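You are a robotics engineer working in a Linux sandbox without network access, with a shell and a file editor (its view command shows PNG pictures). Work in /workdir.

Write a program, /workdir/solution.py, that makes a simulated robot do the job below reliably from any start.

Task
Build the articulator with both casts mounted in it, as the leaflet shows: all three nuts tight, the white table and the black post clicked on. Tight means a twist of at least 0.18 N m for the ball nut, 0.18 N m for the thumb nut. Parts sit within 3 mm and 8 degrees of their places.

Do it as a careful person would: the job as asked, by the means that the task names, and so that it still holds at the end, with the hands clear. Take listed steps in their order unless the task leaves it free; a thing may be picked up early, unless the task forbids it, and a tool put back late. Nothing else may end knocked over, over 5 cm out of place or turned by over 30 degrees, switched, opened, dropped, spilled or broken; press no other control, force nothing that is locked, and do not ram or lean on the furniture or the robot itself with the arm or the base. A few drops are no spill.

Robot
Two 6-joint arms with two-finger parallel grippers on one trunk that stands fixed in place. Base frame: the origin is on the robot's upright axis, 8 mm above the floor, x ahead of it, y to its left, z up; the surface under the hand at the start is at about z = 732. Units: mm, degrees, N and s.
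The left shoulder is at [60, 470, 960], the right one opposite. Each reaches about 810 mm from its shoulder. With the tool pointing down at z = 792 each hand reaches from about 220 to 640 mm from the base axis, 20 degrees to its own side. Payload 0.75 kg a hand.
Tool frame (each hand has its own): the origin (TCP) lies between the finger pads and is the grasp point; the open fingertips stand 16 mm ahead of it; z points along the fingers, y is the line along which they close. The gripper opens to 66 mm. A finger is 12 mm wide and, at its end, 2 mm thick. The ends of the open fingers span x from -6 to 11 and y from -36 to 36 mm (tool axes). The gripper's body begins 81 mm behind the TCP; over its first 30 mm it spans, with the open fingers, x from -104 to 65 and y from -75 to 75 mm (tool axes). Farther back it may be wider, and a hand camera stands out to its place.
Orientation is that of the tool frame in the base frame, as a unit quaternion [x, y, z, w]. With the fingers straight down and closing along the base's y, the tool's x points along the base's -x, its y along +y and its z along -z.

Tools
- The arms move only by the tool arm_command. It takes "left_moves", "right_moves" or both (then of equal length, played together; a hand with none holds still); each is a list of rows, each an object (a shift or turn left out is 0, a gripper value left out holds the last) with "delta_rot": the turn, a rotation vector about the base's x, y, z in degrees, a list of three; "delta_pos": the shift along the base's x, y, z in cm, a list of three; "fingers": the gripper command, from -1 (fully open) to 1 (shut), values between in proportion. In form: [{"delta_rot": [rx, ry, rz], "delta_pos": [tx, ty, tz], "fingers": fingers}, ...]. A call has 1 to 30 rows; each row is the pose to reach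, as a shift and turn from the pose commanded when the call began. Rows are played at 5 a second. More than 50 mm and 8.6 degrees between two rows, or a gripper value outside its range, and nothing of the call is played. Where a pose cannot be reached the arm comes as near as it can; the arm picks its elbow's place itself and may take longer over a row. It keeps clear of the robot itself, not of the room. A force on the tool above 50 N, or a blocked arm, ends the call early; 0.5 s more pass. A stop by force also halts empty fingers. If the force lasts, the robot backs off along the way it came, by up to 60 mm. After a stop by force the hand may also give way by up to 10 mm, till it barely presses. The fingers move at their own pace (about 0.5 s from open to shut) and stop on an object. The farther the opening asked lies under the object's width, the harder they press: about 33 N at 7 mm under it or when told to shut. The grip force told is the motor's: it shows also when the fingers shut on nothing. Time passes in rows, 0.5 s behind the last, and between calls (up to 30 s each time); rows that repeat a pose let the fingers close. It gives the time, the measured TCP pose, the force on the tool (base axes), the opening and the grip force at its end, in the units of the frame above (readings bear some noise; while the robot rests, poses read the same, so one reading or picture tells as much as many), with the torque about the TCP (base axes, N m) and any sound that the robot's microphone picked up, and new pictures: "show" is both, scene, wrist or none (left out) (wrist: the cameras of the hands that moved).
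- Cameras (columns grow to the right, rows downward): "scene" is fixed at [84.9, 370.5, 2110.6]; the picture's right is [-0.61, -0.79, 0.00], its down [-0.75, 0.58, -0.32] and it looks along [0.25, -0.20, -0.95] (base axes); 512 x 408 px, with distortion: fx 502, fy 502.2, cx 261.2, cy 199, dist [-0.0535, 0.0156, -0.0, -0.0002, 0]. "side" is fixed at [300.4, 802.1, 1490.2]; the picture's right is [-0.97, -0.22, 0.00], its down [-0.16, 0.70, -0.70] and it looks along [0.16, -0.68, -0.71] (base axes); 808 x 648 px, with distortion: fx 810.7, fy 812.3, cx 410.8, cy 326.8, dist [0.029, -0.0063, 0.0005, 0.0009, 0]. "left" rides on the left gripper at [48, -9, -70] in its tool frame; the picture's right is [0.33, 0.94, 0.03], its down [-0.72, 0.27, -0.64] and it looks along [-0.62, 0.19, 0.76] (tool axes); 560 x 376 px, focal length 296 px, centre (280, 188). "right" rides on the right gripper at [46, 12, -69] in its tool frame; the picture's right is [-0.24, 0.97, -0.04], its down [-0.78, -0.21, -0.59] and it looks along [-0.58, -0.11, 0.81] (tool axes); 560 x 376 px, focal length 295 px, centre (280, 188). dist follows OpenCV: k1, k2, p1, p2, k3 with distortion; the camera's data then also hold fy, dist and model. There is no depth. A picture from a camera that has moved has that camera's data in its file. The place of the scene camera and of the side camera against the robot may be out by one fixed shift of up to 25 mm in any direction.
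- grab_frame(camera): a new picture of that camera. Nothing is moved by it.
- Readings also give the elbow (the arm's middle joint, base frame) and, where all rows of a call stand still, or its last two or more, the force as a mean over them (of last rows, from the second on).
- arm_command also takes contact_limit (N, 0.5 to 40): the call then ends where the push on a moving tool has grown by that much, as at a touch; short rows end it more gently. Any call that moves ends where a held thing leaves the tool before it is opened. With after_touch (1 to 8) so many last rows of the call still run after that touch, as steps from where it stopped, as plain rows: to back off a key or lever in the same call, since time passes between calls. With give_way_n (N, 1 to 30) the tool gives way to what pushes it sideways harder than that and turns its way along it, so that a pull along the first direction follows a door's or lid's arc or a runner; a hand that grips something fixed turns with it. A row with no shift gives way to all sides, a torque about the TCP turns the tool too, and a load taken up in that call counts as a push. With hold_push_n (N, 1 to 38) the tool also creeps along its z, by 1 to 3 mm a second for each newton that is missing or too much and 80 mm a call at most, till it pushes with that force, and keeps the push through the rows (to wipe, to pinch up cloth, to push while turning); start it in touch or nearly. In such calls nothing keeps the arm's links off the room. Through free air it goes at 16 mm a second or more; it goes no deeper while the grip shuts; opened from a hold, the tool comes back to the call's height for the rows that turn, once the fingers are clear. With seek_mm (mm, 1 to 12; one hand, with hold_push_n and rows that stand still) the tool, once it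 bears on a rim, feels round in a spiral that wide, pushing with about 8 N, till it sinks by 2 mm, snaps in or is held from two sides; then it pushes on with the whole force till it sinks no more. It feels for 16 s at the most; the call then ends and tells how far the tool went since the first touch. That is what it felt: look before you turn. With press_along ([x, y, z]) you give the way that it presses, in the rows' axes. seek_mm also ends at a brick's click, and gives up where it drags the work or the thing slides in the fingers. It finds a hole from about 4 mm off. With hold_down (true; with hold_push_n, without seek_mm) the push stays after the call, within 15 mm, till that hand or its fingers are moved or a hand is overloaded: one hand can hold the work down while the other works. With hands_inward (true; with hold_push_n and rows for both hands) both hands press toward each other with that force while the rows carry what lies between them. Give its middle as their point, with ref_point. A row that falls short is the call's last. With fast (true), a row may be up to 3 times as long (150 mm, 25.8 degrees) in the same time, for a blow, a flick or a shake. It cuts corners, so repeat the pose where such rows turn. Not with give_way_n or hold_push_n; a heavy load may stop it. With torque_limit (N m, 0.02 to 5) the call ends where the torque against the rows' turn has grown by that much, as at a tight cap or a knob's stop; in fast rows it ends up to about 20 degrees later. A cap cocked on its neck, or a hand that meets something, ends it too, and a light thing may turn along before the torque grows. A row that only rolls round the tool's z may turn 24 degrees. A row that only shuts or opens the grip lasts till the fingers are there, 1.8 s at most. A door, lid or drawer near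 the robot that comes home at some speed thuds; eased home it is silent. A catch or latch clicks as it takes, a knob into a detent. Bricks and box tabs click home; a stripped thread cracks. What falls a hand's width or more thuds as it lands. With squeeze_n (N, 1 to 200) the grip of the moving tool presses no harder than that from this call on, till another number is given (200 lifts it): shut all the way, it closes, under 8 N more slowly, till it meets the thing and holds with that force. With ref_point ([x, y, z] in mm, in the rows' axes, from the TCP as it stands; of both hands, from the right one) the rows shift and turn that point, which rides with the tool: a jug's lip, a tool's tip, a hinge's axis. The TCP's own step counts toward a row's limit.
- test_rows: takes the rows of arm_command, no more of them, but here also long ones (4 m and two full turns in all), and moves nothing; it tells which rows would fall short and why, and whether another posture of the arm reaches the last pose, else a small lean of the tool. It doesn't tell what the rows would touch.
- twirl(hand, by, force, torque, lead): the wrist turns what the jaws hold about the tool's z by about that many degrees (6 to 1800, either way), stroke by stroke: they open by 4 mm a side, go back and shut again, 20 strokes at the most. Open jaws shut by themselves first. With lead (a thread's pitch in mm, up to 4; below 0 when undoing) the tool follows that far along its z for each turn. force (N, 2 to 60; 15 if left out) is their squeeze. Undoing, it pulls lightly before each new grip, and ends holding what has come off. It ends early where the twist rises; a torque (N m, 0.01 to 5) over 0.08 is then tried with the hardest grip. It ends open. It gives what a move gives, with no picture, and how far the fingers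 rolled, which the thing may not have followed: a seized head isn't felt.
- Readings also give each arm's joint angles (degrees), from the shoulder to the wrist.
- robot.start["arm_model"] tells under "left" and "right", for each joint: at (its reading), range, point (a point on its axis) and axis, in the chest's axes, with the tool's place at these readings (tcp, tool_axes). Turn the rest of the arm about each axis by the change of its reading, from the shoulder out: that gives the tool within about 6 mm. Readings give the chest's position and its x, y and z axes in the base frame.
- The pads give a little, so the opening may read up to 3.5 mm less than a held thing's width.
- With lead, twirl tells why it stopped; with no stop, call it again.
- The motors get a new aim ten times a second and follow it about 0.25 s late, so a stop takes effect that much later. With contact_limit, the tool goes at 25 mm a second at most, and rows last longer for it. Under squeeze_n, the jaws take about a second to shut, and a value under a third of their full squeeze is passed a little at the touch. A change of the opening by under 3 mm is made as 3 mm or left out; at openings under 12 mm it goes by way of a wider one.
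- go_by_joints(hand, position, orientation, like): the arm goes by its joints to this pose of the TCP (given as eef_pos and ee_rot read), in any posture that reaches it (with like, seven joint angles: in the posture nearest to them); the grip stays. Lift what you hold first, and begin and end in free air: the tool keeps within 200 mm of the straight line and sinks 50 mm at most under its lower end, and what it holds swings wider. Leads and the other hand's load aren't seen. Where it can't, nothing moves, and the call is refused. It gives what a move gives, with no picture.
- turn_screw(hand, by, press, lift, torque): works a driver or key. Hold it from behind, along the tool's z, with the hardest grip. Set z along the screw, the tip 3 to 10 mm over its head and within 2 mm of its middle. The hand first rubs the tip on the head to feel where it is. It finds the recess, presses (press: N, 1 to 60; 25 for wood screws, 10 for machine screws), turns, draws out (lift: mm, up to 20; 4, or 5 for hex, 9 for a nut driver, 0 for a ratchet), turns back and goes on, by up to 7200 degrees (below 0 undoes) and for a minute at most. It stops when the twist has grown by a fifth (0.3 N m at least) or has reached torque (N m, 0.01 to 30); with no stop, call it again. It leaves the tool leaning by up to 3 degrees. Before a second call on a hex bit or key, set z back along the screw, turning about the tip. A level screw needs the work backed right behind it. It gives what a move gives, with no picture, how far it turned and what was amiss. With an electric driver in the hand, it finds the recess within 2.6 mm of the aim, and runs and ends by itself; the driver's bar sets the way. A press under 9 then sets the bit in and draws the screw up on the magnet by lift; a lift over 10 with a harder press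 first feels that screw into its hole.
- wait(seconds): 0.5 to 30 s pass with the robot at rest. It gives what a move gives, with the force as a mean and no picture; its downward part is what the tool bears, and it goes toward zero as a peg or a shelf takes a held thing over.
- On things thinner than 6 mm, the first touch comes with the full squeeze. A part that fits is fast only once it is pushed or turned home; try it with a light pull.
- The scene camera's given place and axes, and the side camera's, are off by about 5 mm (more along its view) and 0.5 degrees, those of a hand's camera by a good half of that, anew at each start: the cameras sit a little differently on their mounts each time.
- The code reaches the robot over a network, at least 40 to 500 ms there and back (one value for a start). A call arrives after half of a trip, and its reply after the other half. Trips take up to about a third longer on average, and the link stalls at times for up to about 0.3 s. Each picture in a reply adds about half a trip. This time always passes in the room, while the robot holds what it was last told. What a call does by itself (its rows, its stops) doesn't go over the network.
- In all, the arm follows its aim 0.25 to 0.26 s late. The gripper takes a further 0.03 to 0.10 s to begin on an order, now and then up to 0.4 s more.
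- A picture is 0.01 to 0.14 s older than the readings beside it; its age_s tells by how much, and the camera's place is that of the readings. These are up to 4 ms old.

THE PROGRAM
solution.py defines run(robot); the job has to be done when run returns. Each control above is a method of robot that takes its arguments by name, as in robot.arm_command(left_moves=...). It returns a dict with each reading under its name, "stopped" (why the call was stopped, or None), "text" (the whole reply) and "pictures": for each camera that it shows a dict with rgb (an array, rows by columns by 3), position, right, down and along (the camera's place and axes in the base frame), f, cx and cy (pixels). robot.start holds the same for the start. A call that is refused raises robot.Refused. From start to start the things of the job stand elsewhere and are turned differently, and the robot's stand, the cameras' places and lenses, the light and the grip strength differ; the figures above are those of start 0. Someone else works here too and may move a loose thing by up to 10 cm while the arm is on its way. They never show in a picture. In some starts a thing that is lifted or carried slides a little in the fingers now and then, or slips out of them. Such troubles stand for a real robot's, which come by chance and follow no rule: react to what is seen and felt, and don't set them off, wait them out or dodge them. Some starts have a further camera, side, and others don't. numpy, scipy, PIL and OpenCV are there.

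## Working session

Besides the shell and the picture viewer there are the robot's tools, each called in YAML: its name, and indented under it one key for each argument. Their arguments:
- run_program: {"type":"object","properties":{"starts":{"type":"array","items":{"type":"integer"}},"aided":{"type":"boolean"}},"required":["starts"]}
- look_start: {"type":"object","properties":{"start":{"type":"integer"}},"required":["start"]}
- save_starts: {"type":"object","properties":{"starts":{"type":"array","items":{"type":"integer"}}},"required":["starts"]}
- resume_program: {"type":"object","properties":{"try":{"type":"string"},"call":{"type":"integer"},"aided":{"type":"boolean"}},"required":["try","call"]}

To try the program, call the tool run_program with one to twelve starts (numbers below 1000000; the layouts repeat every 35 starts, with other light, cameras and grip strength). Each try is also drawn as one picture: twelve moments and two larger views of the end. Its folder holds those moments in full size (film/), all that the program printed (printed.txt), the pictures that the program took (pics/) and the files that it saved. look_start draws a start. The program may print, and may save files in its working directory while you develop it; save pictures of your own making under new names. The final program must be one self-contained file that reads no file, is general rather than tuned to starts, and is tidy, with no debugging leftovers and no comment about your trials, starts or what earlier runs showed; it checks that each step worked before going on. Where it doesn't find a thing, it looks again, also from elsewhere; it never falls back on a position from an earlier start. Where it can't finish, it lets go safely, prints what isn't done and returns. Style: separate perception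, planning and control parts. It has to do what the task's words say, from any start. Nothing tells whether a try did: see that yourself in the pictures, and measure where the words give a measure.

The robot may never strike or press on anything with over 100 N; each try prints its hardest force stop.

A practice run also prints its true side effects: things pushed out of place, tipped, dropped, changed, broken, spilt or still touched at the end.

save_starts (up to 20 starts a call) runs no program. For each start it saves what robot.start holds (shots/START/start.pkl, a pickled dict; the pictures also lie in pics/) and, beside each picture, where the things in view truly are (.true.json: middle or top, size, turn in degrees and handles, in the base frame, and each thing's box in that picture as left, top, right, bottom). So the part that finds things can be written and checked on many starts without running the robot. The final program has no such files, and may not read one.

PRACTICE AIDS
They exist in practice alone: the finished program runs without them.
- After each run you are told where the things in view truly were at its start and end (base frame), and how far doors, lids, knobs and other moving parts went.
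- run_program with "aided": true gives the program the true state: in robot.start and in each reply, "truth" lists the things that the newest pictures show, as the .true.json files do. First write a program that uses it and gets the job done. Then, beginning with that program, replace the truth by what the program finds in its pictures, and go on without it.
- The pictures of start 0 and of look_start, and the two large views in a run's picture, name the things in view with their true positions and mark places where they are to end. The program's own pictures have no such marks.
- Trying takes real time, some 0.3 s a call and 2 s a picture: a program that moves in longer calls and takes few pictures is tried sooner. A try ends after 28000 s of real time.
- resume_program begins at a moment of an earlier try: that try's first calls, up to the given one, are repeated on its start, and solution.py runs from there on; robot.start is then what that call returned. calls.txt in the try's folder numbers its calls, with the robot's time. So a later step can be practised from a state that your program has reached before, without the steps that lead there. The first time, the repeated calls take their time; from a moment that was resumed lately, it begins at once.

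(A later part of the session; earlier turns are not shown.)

View /workdir/runs/063_start231/film.png

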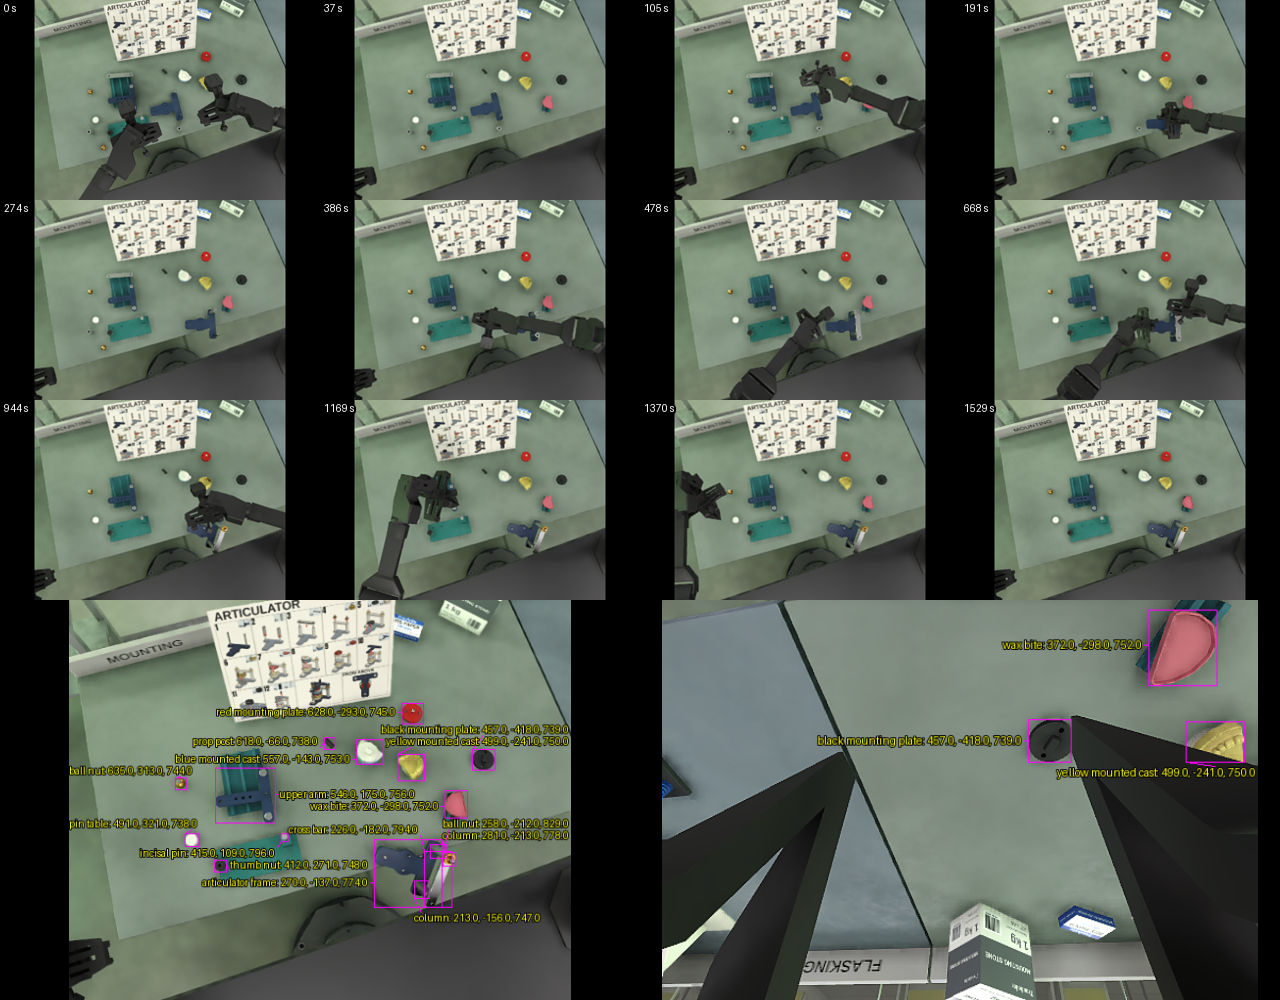

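```bash
cd /workdir && cat src/7_plan.py | head -c 29000
```

```text
# ======================================================================================
# Planning
# ======================================================================================

@dataclass
class Step:
    """A line of the leaflet: a part goes to its seat, which it meets `entry` mm before it is down."""

    kind: Kind
    seat: tuple  # in the frame's axes
    entry: float
    fastening: str = ""
    guide: Kind = FRAME  # the part that it has to be lined up with


STEPS = (Step(COLUMN, (-53.4, 54.4, 15.3), 85.0),
         Step(COLUMN, (53.4, 54.4, 15.3), 85.0),
         Step(CROSS_BAR, (0.0, 54.4, 80.3), 19.0),
         Step(BALL_NUT, (-53.4, 54.4, 90.8), 8.0, "screw"),
         Step(BALL_NUT, (53.4, 54.4, 90.8), 8.0, "screw"),
         Step(BLACK_PLATE, (0.0, 0.0, 14.5), 6.0),
         Step(TABLE, (0.0, -54.6, 14.5), 7.0, "click"),
         Step(YELLOW_CAST, (0.0, 0.0, 24.5), 6.0),
         Step(WAX, (0.0, 0.0, 56.8), 5.0),
         Step(BLUE_CAST, (0.0, 0.0, 63.8), 5.0),
         Step(RED_PLATE, (0.0, 0.0, 99.4), 7.0, guide=BLUE_CAST),
         Step(ARM, (0.0, 0.0, 109.2), 20.0, guide=RED_PLATE),
         Step(THUMB_NUT, (0.0, 0.0, 119.0), 9.0, "screw", ARM),
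         Step(POST, (0.0, 54.4, 122.0), 9.0, "click", ARM),
         Step(PIN, (0.0, -54.4, 28.3), 94.5, guide=ARM))


@dataclass
class Hold:
    """How an upright part is taken."""

    lines: list  # along which the fingers can close, the best first: the width, x, y and the tool's yaw
    tips: float  # how far up its sides the fingertips are
    top: float  # where the sides end
    tilts: tuple = (0,)
    squeeze: float = 200.0
    lift: float = 30.0  # straight up, to get it clear
    pace: float = 0.6  # the share of an empty hand's pace at which it is carried
    offset: float = 0.0  # it is best taken this far toward the camera's side, so that both its ends show
    dip: float = 0.0  # where there is room past its underside, tilted fingers had better go up to this much deeper


def all_round(width):
    return [(width, 0, 0, yaw) for yaw in range(0, 180, 15)]


def arch_lines(width):
    return [(width, 0, 0.5, 0), (width + 11.5, 11.5, 0.5, -32), (width + 11.5, -11.5, 0.5, 32)]


SLANTS = (0, -5, 5, -10, 10, -14, 14, -18, 18, -24, 24, -30, 30, -36, 36)
ROLLING_TILT = 24  # fingers that are tilted more than this may roll a flat part over as they squeeze it
HOLDS = {FRAME: Hold([(59.8, 0, 0, yaw) for yaw in (90, 70, 110)] + [(41.8, 0, -33, 90)], 3.0, 13.3, pace=0.27),
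         COLUMN: Hold(all_round(19.4), 45.0, 65.0),
         CROSS_BAR: Hold([(21.4, x, 0, 0) for x in (0, -19, 19, -30, 30)],
                         1.2, 9.6, SLANTS, offset=19.0, dip=5.0),
         BALL_NUT: Hold(all_round(25.0), 2.0, 9.3, (0, -13, 13)),
         BLACK_PLATE: Hold(all_round(52.0), 2.0, 9.6),
         TABLE: Hold(all_round(29.0), 3.0, 12.5, (0, -13, 13)),
         YELLOW_CAST: Hold(arch_lines(47.8), 12.0, 22.3, SLANTS[:9]),
         WAX: Hold(arch_lines(46.0), 1.0, 8.6, SLANTS[:7], squeeze=12.0),
         BLUE_CAST: Hold(arch_lines(47.4), 14.0, 25.0, SLANTS[:9]),
         RED_PLATE: Hold(all_round(52.0), 2.0, 9.2),
         ARM: Hold([(27.0, 0, y, 90) for y in (22, 5, -12)] + [(25.4, x, 54.4, 0) for x in (-27, 27)],
                   1.5, 9.6, SLANTS[:9]),
         THUMB_NUT: Hold(all_round(25.0), 5.0, 14.4, (0, -13, 13)),
         POST: Hold(all_round(13.2), 14.0, 26.6),
         PIN: Hold(all_round(14.0), 98.0, 109.0, lift=55.0)}
LEANS = (0, -8, 8, -15, 15, -22, 22, -30, 30, 38, 45, 49)
NUT_PAD = np.array([2.2, 0.0, 17.0])  # the point of the fingertips that lies on the axis of a nut

JOINT_RANGE = np.array([[-110, -45, 27, -125, 18, -168], [110, 68, 168, 125, 123, 168]])
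JOINT_EASE = np.array([[-90, -30, 45, -70, 35, -150], [90, 60, 150, 70, 110, 150]])
OTHER = {"left": "right", "right": "left"}
RELAY_COST = 12.0  # of putting a part down on the way and taking it anew
CRUISES = ((40, 595), (85, 590), (125, 585), (160, 575), (195, 565), (230, 540), (270, 520))  # height, farthest reach
FOREARM_RADIUS = 60.0
BACK_ROW = 590.0  # tall things may stand farther ahead than this
HEAVING_REACH = 525.0  # with its hand farther out than this, a shoulder may be too weak to raise the frame
SOLE = np.array([spot for spot in level_grid(np.array(FRAME.shape.bounds)[:, :2], 6.0).reshape(-1, 3) + 5 * UP
                 if any(solid.distance(spot[None]) < 2 for solid in FRAME.shape.solids)])


def strain(joints):
    """A cost that grows toward the joints' stops, the stretched elbow and the straight wrist."""
    beyond = np.maximum(*[(joints - ease) / (limit - ease) for ease, limit in zip(JOINT_EASE, JOINT_RANGE)]).clip(0)
    return np.where(beyond < 1, 3 * beyond ** 2, np.inf).sum(axis=-1)


def tremor(joints, step):
    """A cost on a stretched arm, whose hand shakes, for a step that builds on the loose stack of casts."""
    return ((58 - joints[..., 2]).clip(0) / 5) ** 2 * bool(step and step.guide is not FRAME)


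@cache
def gripper_balls(opening):
    """Balls that fill the fingers, the gripper's body, its two cameras and the wrist: x, y, z and radius."""
    balls = [(0, y, -103, 27) for y in range(-57, 58, 19)] + [(0, 0, z, 45) for z in (-135, -165, -200)]
    balls += [(47, y, -78, 20) for y in (-10, 10)] + [(35, 0, -102, 27), (-82, 0, -108, 32)]
    balls += [(-42, y, -108, 28) for y in (-16, 16)] + [(x, y, -86, 8) for x in (-23, 23) for y in (-70, -48, 48, 70)]
    for z in (16, 14, 11, 7, 2, -4, -11, -19, -28, -37, -46, -57, -68, -78):
        back, front, inner, outer = (np.interp(-z, (-17, 16, 45, 80), edge) for edge in
                                     ((-1.8, -12, -21, -26), (8.2, 14, 25, 14), (0.1, 3.2, 6, 8), (1.7, 16, 31, 25)))
        radius = min((outer - inner) / 2, 6.0)
        balls += [(x, side * (opening / 2 + y), z, radius) for x in np.linspace(back + radius, front - radius, 4)
                  for y in {inner + radius, outer - radius} for side in (-1, 1)]
    return np.array(balls, float)


@dataclass
class Grasp:
    tool: np.ndarray  # in the part's axes
    width: float
    cost: float

    @property
    def opening(self):
        return min(round(self.width) + 15, FULL_OPENING)


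@cache
def upright_grasps(kind, scale):
    """The ways to take an upright part, leaning about the line that the fingers close along or tilting across it."""
    hold, result = HOLDS[kind], []
    tilts = [(tilt, dip) for tilt in hold.tilts for dip in sorted({0, hold.dip * bool(tilt)})]
    for (width, *spot, yaw), flip, lean, (tilt, dip) in product(hold.lines, (0, 180), LEANS, tilts):
        rotation, slant = pointing_down(yaw + flip) @ rot_x(tilt) @ rot_y(-lean), abs(np.sin(np.radians(tilt)))
        rise = -dip * slant if dip else np.clip(hold.top - 3 - hold.tips - slant * width / 2, 0, 20 * slant)
        tips = hold.tips + 5 * abs(rotation[2, 0]) + rise
        depth = max(0.0, min(6.0, (hold.top - tips) / 2))
        tip = scale * np.array([*spot, tips]) - depth * rotation[:, 2] * (1, 1, 0) / rotation[2, 2]
        ideal = np.add(hold.lines[0][:3], (0, *-hold.offset * rot_z(yaw + flip)[:2, 0]))
        cost = (lean / 26) ** 2 + (tilt / 8) ** 2 + 3 * max(0, abs(tilt) - ROLLING_TILT) + max(rise, 0) / 2
        cost += 5 * (hold.dip - dip) * slant + np.abs((width, *spot) - ideal) @ (0.6, 0.05, 0.05)
        grasp = Grasp(pose(rotation, tip - rotation @ FINGERTIP), scale * width, cost)
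        body = gripper_balls(grasp.opening)
        body = body[body[:, 2] < -30]
        if min((solid.distance(carry(grasp.tool, body[:, :3])) - body[:, 3]).min() for solid in kind.shape.solids) > 3:
            result.append(grasp)
    return result


def nearest(parts, place):
    return min(parts, key=lambda part: np.linalg.norm((part.place() - place)[:3, 3]))


@dataclass
class Leg:
    """One hand takes a part and puts it at a place, turned there to one of its twins."""

    cost: float = np.inf
    side: str = None
    grasp: Grasp = None
    place: np.ndarray = None
    twin: np.ndarray = None


class Obstacles:
    """What a hand has to keep clear of, with the parts at given places."""

    def __init__(self, bench, layout, solids=()):
        self.bench, self.solids, self.known = bench, [*bench.solids, *solids], {}
        self.bodies = [(part.shape, invert(bench.world.sized(place))) for part, place in layout.items()]

    def gaps(self, points, radii, far):
        """How far balls stay from each of the obstacles that are near them."""
        bench = self.bench
        heights = np.where(radii > 8, bench.read(bench.broad_heights, points), bench.read(bench.heights, points))
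        gaps = [(points[:, 2] - radii - heights - bench.world.bench_height).min()]
        gaps += [(solid.distance(points) - radii).min() for solid in self.solids]
        for shape, back in self.bodies:
            local = carry(back, points)
            near = np.maximum(shape.bounds[0] - local, local - shape.bounds[1]).max(axis=1) < far + radii
            if near.any():
                gaps.append(min((solid.distance(local[near]) - radii[near]).min() for solid in shape.solids))
        return np.array(gaps)

    def body_gap(self, slide, tool):
        """How far the gripper's body stays from everything when it is slid aside from a pose."""
        body = np.array([ball for ball in gripper_balls(FULL_OPENING) if ball[2] < -30])
        return self.gaps(carry(tool, body[:, :3]) + slide, body[:, 3], 12).min()

    def crowding(self, tool, opening):
        """A cost that grows as a hand nears something at a pose or on its way back out of it."""
        key = np.rint(tool * (100, 100, 100, 1)).astype(int).tobytes(), opening
            balls = gripper_balls(opening)
            points, large = carry(tool, balls[:, :3]), balls[:, 3] > 8
            way_out = [points[large] - back * tool[:3, 2] for back in (28, 55)]
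            gaps = self.gaps(np.vstack([points + 3 * UP, *way_out]), np.append(balls[:, 3], [balls[large, 3]] * 2), 12)
            cost = np.sum((12 - gaps).clip(0) / 16 + (5 - gaps).clip(0) ** 2 / 3 + 5 * (-gaps).clip(0))
            self.known[key] = np.inf if gaps.min() < -9 else cost


class Planner:
    """Chooses grasps, relays, the place to build at and the ways through the air."""

    def __init__(self, world, bench):
        self.world, self.bench = world, bench
        self.setbacks = []  # the tool poses at which the present step has gone wrong

    def layout(self, without=None):
        return {part: part.place() for part in self.world.parts if part is not without}

    # ---- Grasps ----

    def grasps(self, kind, place):
        """The ways to take a part that lies at a place."""
        if not upright(place):
            return self.odd_grasps(kind, place)
        return upright_grasps(kind, round(self.world.scale, 2))

    def odd_grasps(self, kind, place):
        """The ways to take a part that lies on its side or on its head: across its main body."""
        body = kind.shape.body
        corners = self.world.scale * body.corners
        above = self.world.scale * (body.centre - kind.shape.corners) @ place[2, :3]
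        along = heading(place[:3, 2] if abs(place[2, 2]) < (0.8 if kind.period else 0.95) else place[:3, 0])
        turns, result = range(0, 360, 15 if abs(place[2, 2]) > 0.95 and not kind.period else 90), []
        for turn, tilt, lean in product(turns, SLANTS[:11], LEANS):
            level = place[:3, :3].T @ pointing_down(along + turn, lean)
            rotation = level @ rot_x(tilt)
            width, askew = np.ptp(corners @ rotation[:, 1]), wrap(angle_between(rotation[:, 1], UP), 90)
            give = max(0.0, width - np.ptp(corners @ level[:, 1])) / 2  # a part taken askew turns as the fingers shut
            if width < FULL_OPENING - 6 and abs(askew) < max(12, abs(tilt) + 1):
                room = above.max() - 1.5 - 5 * abs(np.sin(np.radians(lean)))
                depth = np.clip(room / np.cos(np.radians(lean)), 2.5, 5.0)
                tool = pose(rotation, self.world.scale * body.centre - rotation @ (FINGERTIP - depth * UP))
                result.append(Grasp(tool, width - give, (lean / 45) ** 2 + (tilt / 10) ** 2 + (askew / 8) ** 2 + give))
        return result

    def wariness(self, tools):
        """A cost on tool poses like those at which the step has gone wrong, so that it is tried in another way."""
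        return sum(5 * np.exp(-np.sum((tools - other)[..., :3, :3] ** 2, axis=(-2, -1)) / 0.3
                              - np.sum((tools - other)[..., :2, 3] ** 2, axis=-1) / 30 ** 2) for other in self.setbacks)

    def leg(self, part, start, place, obstacles, sides=SHOULDER, step=None):
        """The best way to take a part from one place to another in one go."""
        grasps = self.grasps(part.kind, start)
        if step and (step.fastening == "screw" or step.kind is POST):
            grasps = [grasp for grasp in grasps if grasp.tool[2, 2] < -0.999]
        tools, turns = np.array([grasp.tool for grasp in grasps]).reshape(-1, 4, 4), twins(part.kind)
        own = np.array([grasp.cost for grasp in grasps]) * (5 if part.kind is PIN else 2 if step else 1)
        picks, puts, best = start @ tools, (place @ turns)[:, None] @ tools, Leg()
        own = own + self.wariness(picks) + self.wariness(puts)
        fall = shift(z=0 if step else 1.5 * HOLDS[part.kind].dip)  # a finger may meet the bench before the part does
        for side in sides:
            hand = self.world.hands[side]
            costs = own + strain(hand.joints_for(picks)) + np.where(puts[..., 2, 2] < -0.64, 0, np.inf)
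            if part.kind is FRAME:
                drag = self.drag(side, start)
                hands = (drag @ picks @ shift(z=-110))[:, :2, 3]
                costs += ((np.linalg.norm(hands - SHOULDER[side][:2], axis=1) - HEAVING_REACH).clip(0) / 9) ** 2
            some = np.nonzero(costs < np.inf)
            down, up = (hand.joints_for(shift(z=rise) @ puts[some]) for rise in (0, step.entry + 10 if step else 10))
            costs[some] += np.maximum(strain(down), strain(up)) + tremor(down, step)
            for turn, index in zip(*np.unravel_index(np.argsort(costs, axis=None), costs.shape)):
                cost, grasp = costs[turn, index], grasps[index]
                if cost >= best.cost - 1.5:
                    break
                cost += obstacles.crowding(picks[index], grasp.opening)
                if part.kind is FRAME:
                    cost += np.clip((8 - obstacles.body_gap(drag[:3, 3], picks[index])) / 3, 0, 10)
                if cost < best.cost:
                    cost += obstacles.crowding(fall @ puts[turn, index], round(grasp.width) + 6)
                if cost < best.cost:
                    best = Leg(cost, side, grasp, place, turns[turn])
        return best

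    def taking_cost(self, part, start, obstacles):
        """What it costs to take a part up at a place, wherever it is to go."""
        grasps, least = self.grasps(part.kind, start), np.inf
        picks = start @ np.array([grasp.tool for grasp in grasps]).reshape(-1, 4, 4)
        strains = np.min([strain(hand.joints_for(picks)) for hand in self.world.hands.values()], axis=0)
        costs = strains + [grasp.cost for grasp in grasps]
        for index in np.argsort(costs):
            if costs[index] >= least - 1.5:
                break
            least = min(least, costs[index] + obstacles.crowding(picks[index], grasps[index].opening))
        return least

    def drag(self, side, start, tool=None):
        """The slide over bare bench that brings the frame from a place to where a hand can lift it.

        Given the pose of the tool that holds it, the slide also keeps the hand clear."""
        layout = self.layout(self.world.part(FRAME))
        room, inward = self.bench.room(layout), (SHOULDER[side] - start[:3, 3]) * (1, 1, 0)
        ways = np.array([rot_z(yaw) @ unit(inward) for yaw in range(-60, 61, 10)])
        slides = ways[:, None] * np.arange(0, 130, 5)[:, None]
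        margins = self.bench.read(room, slides[:, :, None] + carry(self.world.sized(start), SOLE)).min(axis=2)
        free = np.minimum.accumulate(margins, axis=1) >= np.clip(margins[0, 0], 4, 10)
        if tool is not None:
            gaps = np.apply_along_axis(Obstacles(self.bench, layout).body_gap, 2, slides, tool)
            free &= np.minimum.accumulate(gaps, axis=1) >= min(gaps[0, 0] - 1, 8)
        slides = np.vstack([np.zeros(3), slides[free]])
        costs = np.linalg.norm(inward - slides, axis=1).clip(HEAVING_REACH - 10) + 0.2 * np.linalg.norm(slides, axis=1)
        return shift(*slides[costs.argmin()])

    def relay_spots(self, part, layout):
        """Bare spots of the bench that lie well for both hands or for one."""
        spots, room = self.bench.spots, self.bench.room(layout) - np.hypot(*part.shape.corners[:, :2].T).max()
        reaches = [abs(np.linalg.norm((spots - shoulder)[..., :2], axis=-1) - 470) for shoulder in SHOULDER.values()]
        costs, result = np.where(room > 10, 1.5 * (65 - room).clip(0), np.inf), []
        for reach in [np.maximum(*reaches)] * 4 + [reach + 0.2 * np.maximum(*reaches) for reach in reaches] * 2:
            cell = np.unravel_index(np.argmin(costs + reach), costs.shape)
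            if costs[cell] < np.inf:
                result.append(spots[cell] + self.world.bench_height * UP)
                costs[np.linalg.norm(spots - spots[cell], axis=-1) < 55] = np.inf
        return result

    def way(self, part, start, seat, obstacles, sides, step, spots, relays=2, early=None):
        """The first leg of the best way to a seat with so many relays at most, and that way's whole cost.

        The leg to the first stop may be gone ahead of time, among the `early` obstacles."""
        first = self.leg(part, start, seat, obstacles, sides, step) if upright(start) or part.kind is PIN else Leg()
        least = first.cost
        for (released, settled, drawback), spot in product(self.stops(part, start, relays), spots):
            if least < RELAY_COST * (1 if upright(settled) else 2) + drawback + 4:
                break
            leg = self.leg(part, start, resting(part.shape, released, spot, self.world.scale), early or obstacles)
            cost = leg.cost + RELAY_COST + drawback
            if cost < least:
                place = resting(part.shape, settled, spot, self.world.scale)
                cost += self.way(part, place, seat, obstacles, sides, step, [spot], 0 if upright(settled) else 1)[1]
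            if cost < least:
                first, least = leg, cost
        return first, least

    @staticmethod
    def stops(part, start, relays):
        """How a part can be put down on its way: its posture as it is let go and as it then settles, and a cost."""
        yaws, stops = range(0, part.kind.period or 1, 30), []
        if relays and start[2, 2] > -0.8 and part.kind is not PIN:
            stops += [(rot_z(yaw), rot_z(yaw), 0) for yaw in yaws]
        if relays > 1 and not upright(start):
            width, height = np.ptp(part.shape.body.corners, axis=0)[1:]
            brink = np.degrees(np.arctan2(width, height)) - 20  # a slant from which it falls upright
            stops += [(rot_z(yaw) @ rot_x(-brink), rot_z(yaw), 6) for yaw in range(0, 360, 45) if brink > 30]
            stops += [(rot_z(yaw) @ rot_x(-90), rot_z(yaw) @ rot_x(-90), 0) for yaw in range(0, 360, 45)]
        return stops

    def next_leg(self, part, seat, sides=SHOULDER, step=None):
        layout = self.layout(part)
        obstacles, spots = Obstacles(self.bench, layout), self.relay_spots(part, layout)
        return self.way(part, part.place(), seat, obstacles, sides, step, spots)

    def fits(self, side, place):
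        """Whether a hand can put what it holds at a place."""
        part, hand = self.world.load(side), self.world.hands[side]
        tool = place @ invert(part.local)
        reached = np.abs(hand.joints_near(tool) - hand.joints_for(tool)).max() < 0.1
        return reached and Obstacles(self.bench, self.layout(part)).crowding(tool, round(hand.opening) + 3) < 60

    def way_out(self, part):
        """How far a part in a hand has to go straight up to be clear of whatever it may be stuck on or in."""
        over_frame = invert(self.world.part(FRAME).place()) @ part.place()
        return max([20.0] + [step.seat[2] + step.entry + 12 - over_frame[2, 3] for step in STEPS
                             if step.kind is part.kind and np.linalg.norm(over_frame[:2, 3] - step.seat[:2]) < 12])

    def put_away(self, side):
        """A place on the bare bench where a hand can stand what it holds, or else lay it."""
        part, hand = self.world.load(side), self.world.hands[side]
        layout, rotation = self.layout(part), part.place()[:3, :3]
        lying = Rotation.align_vectors([rotation[:, 2] * (1, 1, 0) + 1e-6], [rotation[:, 2]])[0].as_matrix() @ rotation
        obstacles, best = Obstacles(self.bench, layout), (np.inf, None)
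        postures = ((np.inf if part.kind is PIN else 0, np.eye(3)), (100, lying), (200, rotation))
        for (drawback, posture), spot, yaw in product(postures, self.relay_spots(part, layout), range(0, 360, 30)):
            place = resting(part.shape, rot_z(yaw) @ posture, spot, self.world.scale)
            tool = place @ invert(part.local)
            cost = strain(hand.joints_for(tool)) + drawback
            if cost < best[0] and tool[2, 2] < -0.55:
                cost += obstacles.crowding(tool, round(hand.opening) + 9)
                best = min(best, (cost, place), key=lambda way: way[0])
        return best[1]

    # ---- Pressing ----

    def poke(self, sides, point, obstacles, lean_cost):
        """The cost, hand and tool pose with which shut fingertips press best on a point."""
        yaws, leans = np.array(list(product(range(0, 360, 15), (0, -8, 8, -16, 16, -24, 24, -32, 32)))).T
        tools = np.array([pose(rotation, point + 5 * abs(rotation[2, 0]) * UP - rotation @ FINGERTIP)
                          for rotation in map(pointing_down, yaws, leans)])
        best = np.inf, None, None
        for side in sides:
            postures = self.world.hands[side].joints_for(tools)
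            costs = lean_cost * (leans / 16) ** 2 + strain(postures)
            for index in np.argsort(costs):
                if costs[index] >= best[0] - 1.0:
                    break
                forearm = np.linspace(*chain(side, postures[index])[1][2:4], 8)
                cost = costs[index] + (min(0, obstacles.gaps(forearm, np.full(8, FOREARM_RADIUS), 0).min()) / 6) ** 2
                if cost < best[0]:
                    cost += obstacles.crowding(tools[index], 0)
                    best = min(best, (cost, side, tools[index]), key=lambda way: way[0])
        return best

    @staticmethod
    def sweep(side, seat):
        """The room that a hand and its forearm take up while they turn a nut."""
        x, y, z = seat[:3, 3]
        joints = chain(side, inverse(side, pose(pointing_down(0), (x, y, z + 25))))[1]
        forearm = Solid(*[ring(FOREARM_RADIUS, joint[2] + rise, *joint[:2], 8)
                          for joint in joints[2:4] for rise in (-55, 55)])
        return [forearm, drum(95, z + 65, z + 170, x, y, 12), drum(122, z + 100, z + 190, x, y, 12)]

    def brace(self, side, frame, seat, layout):
        """How the other hand holds the frame down while this one turns a nut."""
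        point = carry(self.world.sized(frame), np.array([0.0, -36.0, 13.3]))
        return self.poke([OTHER[side]], point, Obstacles(self.bench, layout, self.sweep(side, seat)), 0.3)

    def screwing_sides(self, step, frame, layout):
        """The hands that can turn a step's nut, each with its cost."""
        seat, costs = self.seat(step, frame), {}
        for side, hand in self.world.hands.items():
            outward = pointing_down(heading(seat[:3, 3] - SHOULDER[side]))
            joints = hand.joints_for(pose(outward, seat[:3, 3] + 45 * UP))
            cost = 4 * strain(joints)
            if cost < np.inf and step.kind is BALL_NUT:
                cost += self.brace(side, frame, seat, layout)[0]
            if cost < 28:
                costs[side] = cost + tremor(joints, step)
        return {side: cost for side, cost in costs.items() if cost < min(costs.values()) + 5}

    # ---- The place to build at ----

    def seat(self, step, frame):
        return frame @ shift(*self.world.scale * np.array(step.seat))

    def rehearse(self, frame):
        """Goes through the steps with the frame at a place.

        Gives each step with its part, its seat, the other parts' places by then and the hands that can do it."""
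        layout, loose = {**self.layout(), self.world.part(FRAME): frame}, self.world.parts
        for step in STEPS:
            seat = self.seat(step, frame)
            part = nearest([part for part in loose if part.kind is step.kind], seat)
            loose.remove(part)
            del layout[part]
            screwed = step.fastening == "screw"
            sides = self.screwing_sides(step, frame, layout) if screwed else dict.fromkeys(SHOULDER, 0)
            yield step, part, seat, layout, sides
            layout[part] = seat

    def building_cost(self, frame, limit, rough):
        """What the steps would cost with the frame at a place, counted only up to a limit.

        A rough count takes the stops of a relay to be easy."""
        total = 0.0
        for step, part, seat, layout, sides in self.rehearse(frame):
            start, obstacles = part.place(), Obstacles(self.bench, layout)
            cost = self.leg(part, start, seat, obstacles, sides, step).cost if upright(start) else np.inf
            if cost > RELAY_COST + 4 and rough:
                putting = self.leg(part, shift(z=60) @ seat, seat, obstacles, sides, step).cost
                cost = min(cost, RELAY_COST + putting + min(100, self.taking_cost(part, start, obstacles)))
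            elif cost > RELAY_COST + 4:
                cost = min(200, self.way(part, start, seat, obstacles, sides, step, self.relay_spots(part, layout))[1])
            total += cost + min(sides.values(), default=np.inf)
            if total >= limit:
                return np.inf
        return total

    def clearings(self):
        """The parts that the growing articulator would hem in, each with a leg that takes it elsewhere now."""
        for step, part, seat, layout, sides in self.rehearse(self.world.part(FRAME).place()):
            start, now, later = part.place(), Obstacles(self.bench, self.layout(part)), Obstacles(self.bench, layout)
            if self.taking_cost(part, start, later) > self.taking_cost(part, start, now) + RELAY_COST:
                spots = self.relay_spots(part, self.layout(part))
                leg = self.way(part, start, seat, later, sides, step, spots, early=now)[0]
                if leg.side and leg.place is not seat:
                    yield part, leg

    def clear_places(self, layout):
        """Places with room for the frame, those first from which the hands reach its nuts best."""
        room, options = self.bench.room(layout), []
        spots = self.bench.spots[::4, ::4].reshape(-1, 3) + self.world.bench_height * UP
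        spots = spots[(spots[:, 0] < 560) & (np.abs(spots[:, 1]) < 330) & (self.bench.read(room, spots) > 35)]
        nuts = np.array([step.seat for step in STEPS if step.fastening == "screw"])
        for yaw in range(0, 360, 15):
            margin = self.bench.read(room, spots[:, None] + self.world.scale * SOLE @ rot_z(yaw).T).min(axis=1)
            reaches = np.array([np.linalg.norm((spots[:, None] + nuts @ rot_z(yaw).T - shoulder)[..., :2], axis=-1)
                                for shoulder in SHOULDER.values()])
            costs = 3 * (reaches.min(axis=0).max(axis=1) - 525).clip(0) + reaches[..., -1].max(axis=0).clip(545)
            costs += np.where(margin > 8, 1.5 * (35 - margin).clip(0), np.inf)
            for _ in range(3):
                options.append((costs.min(), pose(rot_z(yaw), spots[costs.argmin()])))
                costs[np.linalg.norm(spots - spots[costs.argmin()], axis=1) < 50] = np.inf
        return [place for cost, place in sorted(options, key=lambda option: option[0]) if cost < np.inf]

    def site(self):
        """Where the frame should stand for the hands to build on it, or None if it stands well."""
        frame = self.world.part(FRAME)
        obstacles = Obstacles(self.bench, self.layout(frame))
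        ranked = [(self.building_cost(frame.place(), np.inf, True), 0.0, None)]
        for place in self.clear_places(self.layout(frame)):
            limit = min(option[0] for option in ranked) + 25
            if len(ranked) > 24 and limit < np.inf:
                break
            moving = RELAY_COST + min(self.leg(frame, frame.place(), place, obstacles).cost,
                                      2 * RELAY_COST + self.leg(frame, place, place, obstacles).cost)
            building = self.building_co
```

```bash
cd /workdir && head -3 runs/063_start231/calls.txt | cut -c1-200; awk '{print}' runs/063_start231/calls.txt | sed -n 195,300p | cut -c1-170; ls runs/063_start231/pics | wc -l
```

```text
1 3.5 s arm_command
2 6.0 s arm_command
3 10.6 s arm_command
195 544.7 s arm_command
196 550.9 s arm_command
197 552.6 s arm_command
198 553.9 s arm_command
199 555.3 s arm_command
200 556.8 s arm_command
201 558.1 s arm_command
202 559.9 s arm_command
203 566.0 s arm_command
204 567.5 s arm_command
205 568.9 s arm_command
206 570.2 s arm_command
207 571.7 s arm_command
208 573.1 s arm_command
209 574.4 s arm_command
210 575.7 s arm_command
211 577.0 s arm_command
212 578.3 s arm_command
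213 579.9 s arm_command
214 586.0 s arm_command
215 587.6 s arm_command
216 596.0 s arm_command
217 602.8 s arm_command
218 609.2 s arm_command
219 610.9 s arm_command
220 612.0 s arm_command
221 614.3 s arm_command
222 615.7 s arm_command
223 620.6 s arm_command
224 622.8 s arm_command
225 624.1 s arm_command
226 625.4 s arm_command
227 626.7 s arm_command
228 628.1 s arm_command
229 629.4 s arm_command
230 640.5 s arm_command
231 643.5 s arm_command
232 644.6 s arm_command
233 645.9 s arm_command
234 647.3 s arm_command
235 652.2 s arm_command
236 654.3 s arm_command
237 655.7 s arm_command
238 657.0 s arm_command
239 667.8 s arm_command
240 670.7 s arm_command
241 671.8 s arm_command
242 674.0 s arm_command
243 675.2 s arm_command
244 680.1 s arm_command
245 682.3 s arm_command
246 683.6 s arm_command
247 685.0 s arm_command
248 686.3 s arm_command
249 687.6 s arm_command
250 689.0 s arm_command
251 696.5 s arm_command
252 701.0 s arm_command
253 702.1 s arm_command
254 704.3 s arm_command
255 705.6 s arm_command
256 710.5 s arm_command
257 712.5 s arm_command
258 713.8 s arm_command
259 715.2 s arm_command
260 716.5 s arm_command
261 717.8 s arm_command
262 719.1 s arm_command
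263 729.9 s arm_command
264 732.9 s arm_command
265 734.0 s arm_command
266 736.1 s arm_command
267 737.2 s arm_command
268 742.1 s arm_command
269 744.3 s arm_command
270 745.6 s arm_command
271 747.0 s arm_command
272 756.2 s arm_command
273 760.8 s arm_command
274 761.9 s arm_command
275 764.0 s arm_command
276 765.2 s arm_command
277 770.1 s arm_command
278 772.3 s arm_command
279 773.6 s arm_command
280 774.9 s arm_command
281 776.2 s arm_command
282 777.5 s arm_command
283 778.9 s arm_command
284 790.4 s arm_command
285 793.3 s arm_command
286 794.4 s arm_command
287 795.8 s arm_command
288 796.9 s arm_command
289 801.8 s arm_command
290 804.1 s arm_command
291 805.4 s arm_command
292 816.1 s arm_command
293 819.0 s arm_command
294 820.6 s arm_command
295 821.8 s arm_command
296 822.9 s arm_command
297 824.3 s arm_command
298 826.6 s arm_command
299 828.0 s arm_command
300 829.4 s arm_command
508
```

```bash
cd /workdir && cat src/7_plan.py | tail -c +29001; cat dev/fv.py | head -30; cat dev/vw.py | head -30
```

```text
st(place, limit - moving, True) if moving < limit else np.inf
            ranked.append((moving + building, moving, place))
        best, least = None, np.inf
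        for rough, moving, place in sorted(ranked, key=lambda option: option[0])[:8]:
            if rough < least - 12:
                cost = moving + self.building_cost(frame.place() if place is None else place, least - moving, False)
                if cost < least:
                    best, least = place, cost
        return best

    # ---- Ways through the air ----

    def headroom(self):
        """How high over the bench a hand has to stay to be clear of the parts whose place is not known."""
        return max([part.shape.height + (part.local[2, 3] if part.parent else 0) + 25
                    for part in self.world.kit if not part.known], default=0)

    def flight(self, side, start, goal, solids=()):
        """The postures that take a hand up, across above all that is in the way, and down."""
        hand, load, balls = self.world.hands[side], self.world.load(side), gripper_balls(FULL_OPENING)
        if load:
            corners = carry(self.world.sized(load.local), load.shape.points[::max(1, len(load.shape.points) // 80)])
            balls = np.vstack([balls, np.column_stack([corners, np.full(len(corners), 4.0)])])
        obstacles = Obstacles(self.bench, self.layout(load), solids)

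        def lifted(tool, share, cruise, reach):
            rise = max(0.0, self.world.bench_height + cruise - (carry(tool, balls[:, :3])[:, 2] - balls[:, 3]).min())
            reach += np.clip(np.linalg.norm(hand.span(tool)) - reach, 0, 602 - reach) * (1 - share ** 2)
            return hand.joints_near(shift(z=share * rise) @ tool, reach)

        best, lowest = (-np.inf, None), max(self.headroom(), 0 if load else 80)
        for cruise, reach in (option for option in CRUISES if option[0] >= lowest):
            up, down = ([lifted(tool, share, cruise, reach) for share in (0.3, 0.65, 1.0)] for tool in (start, goal))
            count = int(np.abs((down[-1] - up[-1]) / (4.5, 6, 8, 8, 8, 8)).max()) + 2
            across = [lifted(hand.tool_at(mix), 1.0, cruise, reach) for mix in np.linspace(up[-1], down[-1], count)]
            tools = map(hand.tool_at, across)
            gap = min(obstacles.gaps(carry(tool, balls[:, :3]), balls[:, 3], 25).min() for tool in tools)
            if gap > best[0]:
                best = gap, [*up, *across[1:-1], *down[::-1], hand.joints_near(goal)]
            if gap > 22:
                break
        path = best[1]
        return [joints for joints, after in zip(path, path[1:]) if np.abs(after - joints).max() > 0.3] + path[-1:]

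    def viewpoints(self, target, distances):
        """Three hands and tool poses whose cameras see the bench around a point from different sides."""
        obstacles, options, chosen = Obstacles(self.bench, self.layout()), [], []
        free = [side for side in SHOULDER if not self.world.load(side)]
        for side, yaw, lean, distance in product(free, range(0, 360, 30), (-30, -15, 0, 15, 30), distances):
            hand, rotation = self.world.hands[side], pointing_down(yaw, lean)
            eye = hand.camera.local[:3, 3]
            sight = rotation @ unit(FINGERTIP + (20, 0, 0) - eye)
            tool = pose(rotation, target - distance * sight - rotation @ eye)
            cost = strain(hand.joints_for(tool)) + ((lean + 12) / 25) ** 2 + distance / 60
            inside = tool[0, 3] < BACK_ROW and carry(tool, FINGERTIP)[2] > self.world.bench_height + self.headroom()
            if cost < np.inf and inside and obstacles.crowding(shift(z=-25) @ tool, FULL_OPENING) < 1:
                options.append((cost, side, tool))
        while options and len(chosen) < 3:
            _, side, tool = min(options, key=lambda option: option[0])
            chosen.append((side, tool))
            options = [(cost + 2 * (other != side) + 6 * max(0, view[:3, 0] @ tool[:3, 0]), other, view)
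                       for cost, other, view in options]
        return sorted(chosen, key=lambda choice: choice[0])

# view the shots of find pickles:  fv.py 043_start150 242 ...
from tf import *
ims=[];lab=[]
for a in sys.argv[1:]:
    if 'start' in a: r=sorted(glob.glob(f'/workdir/runs/*{a}'))[-1]; continue
    F,p,raw,area,T=pickle.load(open(f'{r}/f{int(a):04d}.pkl','rb'))
    for x in raw[:3]:
        sh=Shot(x[0],View(x[1]),*x[2:]); im=x[1]['rgb'].copy(); m=F.open_pixels(sh); im[cv2.Canny(np.uint8(m*255),50,100)>0]=(255,0,255)
        if np.ndim(area)==1:
            u=sh.view.project(carry(invert(F.world.recall(sh).camera.place())@F.world.bench.place(),area)); cv2.circle(im,tuple(int(v) for v in u),22,(0,255,255),1)
        ims.append(im); lab.append(a)
save(grid(ims,3,1,lab),'a.png')
from tf import *
from mfit import overlay
ims=[];lab=[]
for a in sys.argv[1:]:
    if 'start' in a: r=sorted(glob.glob(f'/workdir/runs/*{a}'))[-1]; continue
    n,i=(a+':*').split(':')[:2]
    W,raw,idx,T=pickle.load(open(sorted(glob.glob(f'{r}/w{int(n):04d}_{i}.pkl'))[-1],'rb')); sh=Shot(raw[0],View(raw[1]),*raw[2:]); p=W.kit[idx]; e=W.watch(sh,p); h=W.recall(sh)
    c=Contour(sh.view,p.shape,W.belief.relation(h.camera,p)[0],W.scale,W.screens(h,p)); N=int(common.os.environ.get('N',360))
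    if not len(c.pixels): continue
    g,cl=c.measure(1.2); ag=cl/(1+(g/.8)**2)**2; lo,hi=c.pixels.min(0),c.pixels.max(0); k=N/((hi-lo).max()+16); o=N/2-k*(lo+hi)/2
    im=cv2.warpAffine((255*(raw[1]['rgb']/255.)**.7).astype(np.uint8),np.array([[k,0,o[0]],[0,k,o[1]]]),(N,N),flags=cv2.INTER_CUBIC)
    for u,q in zip((c.pixels*k+o).round().astype(int),ag): im[u[1]:u[1]+2,u[0]:u[0]+2]=(0,255,0) if q>.45 else (255,0,255)
    ims.append(im); lab.append(f'{n} {e:.2f}')
save(grid(ims,min(4,len(ims)),1,lab),'a.png')
```

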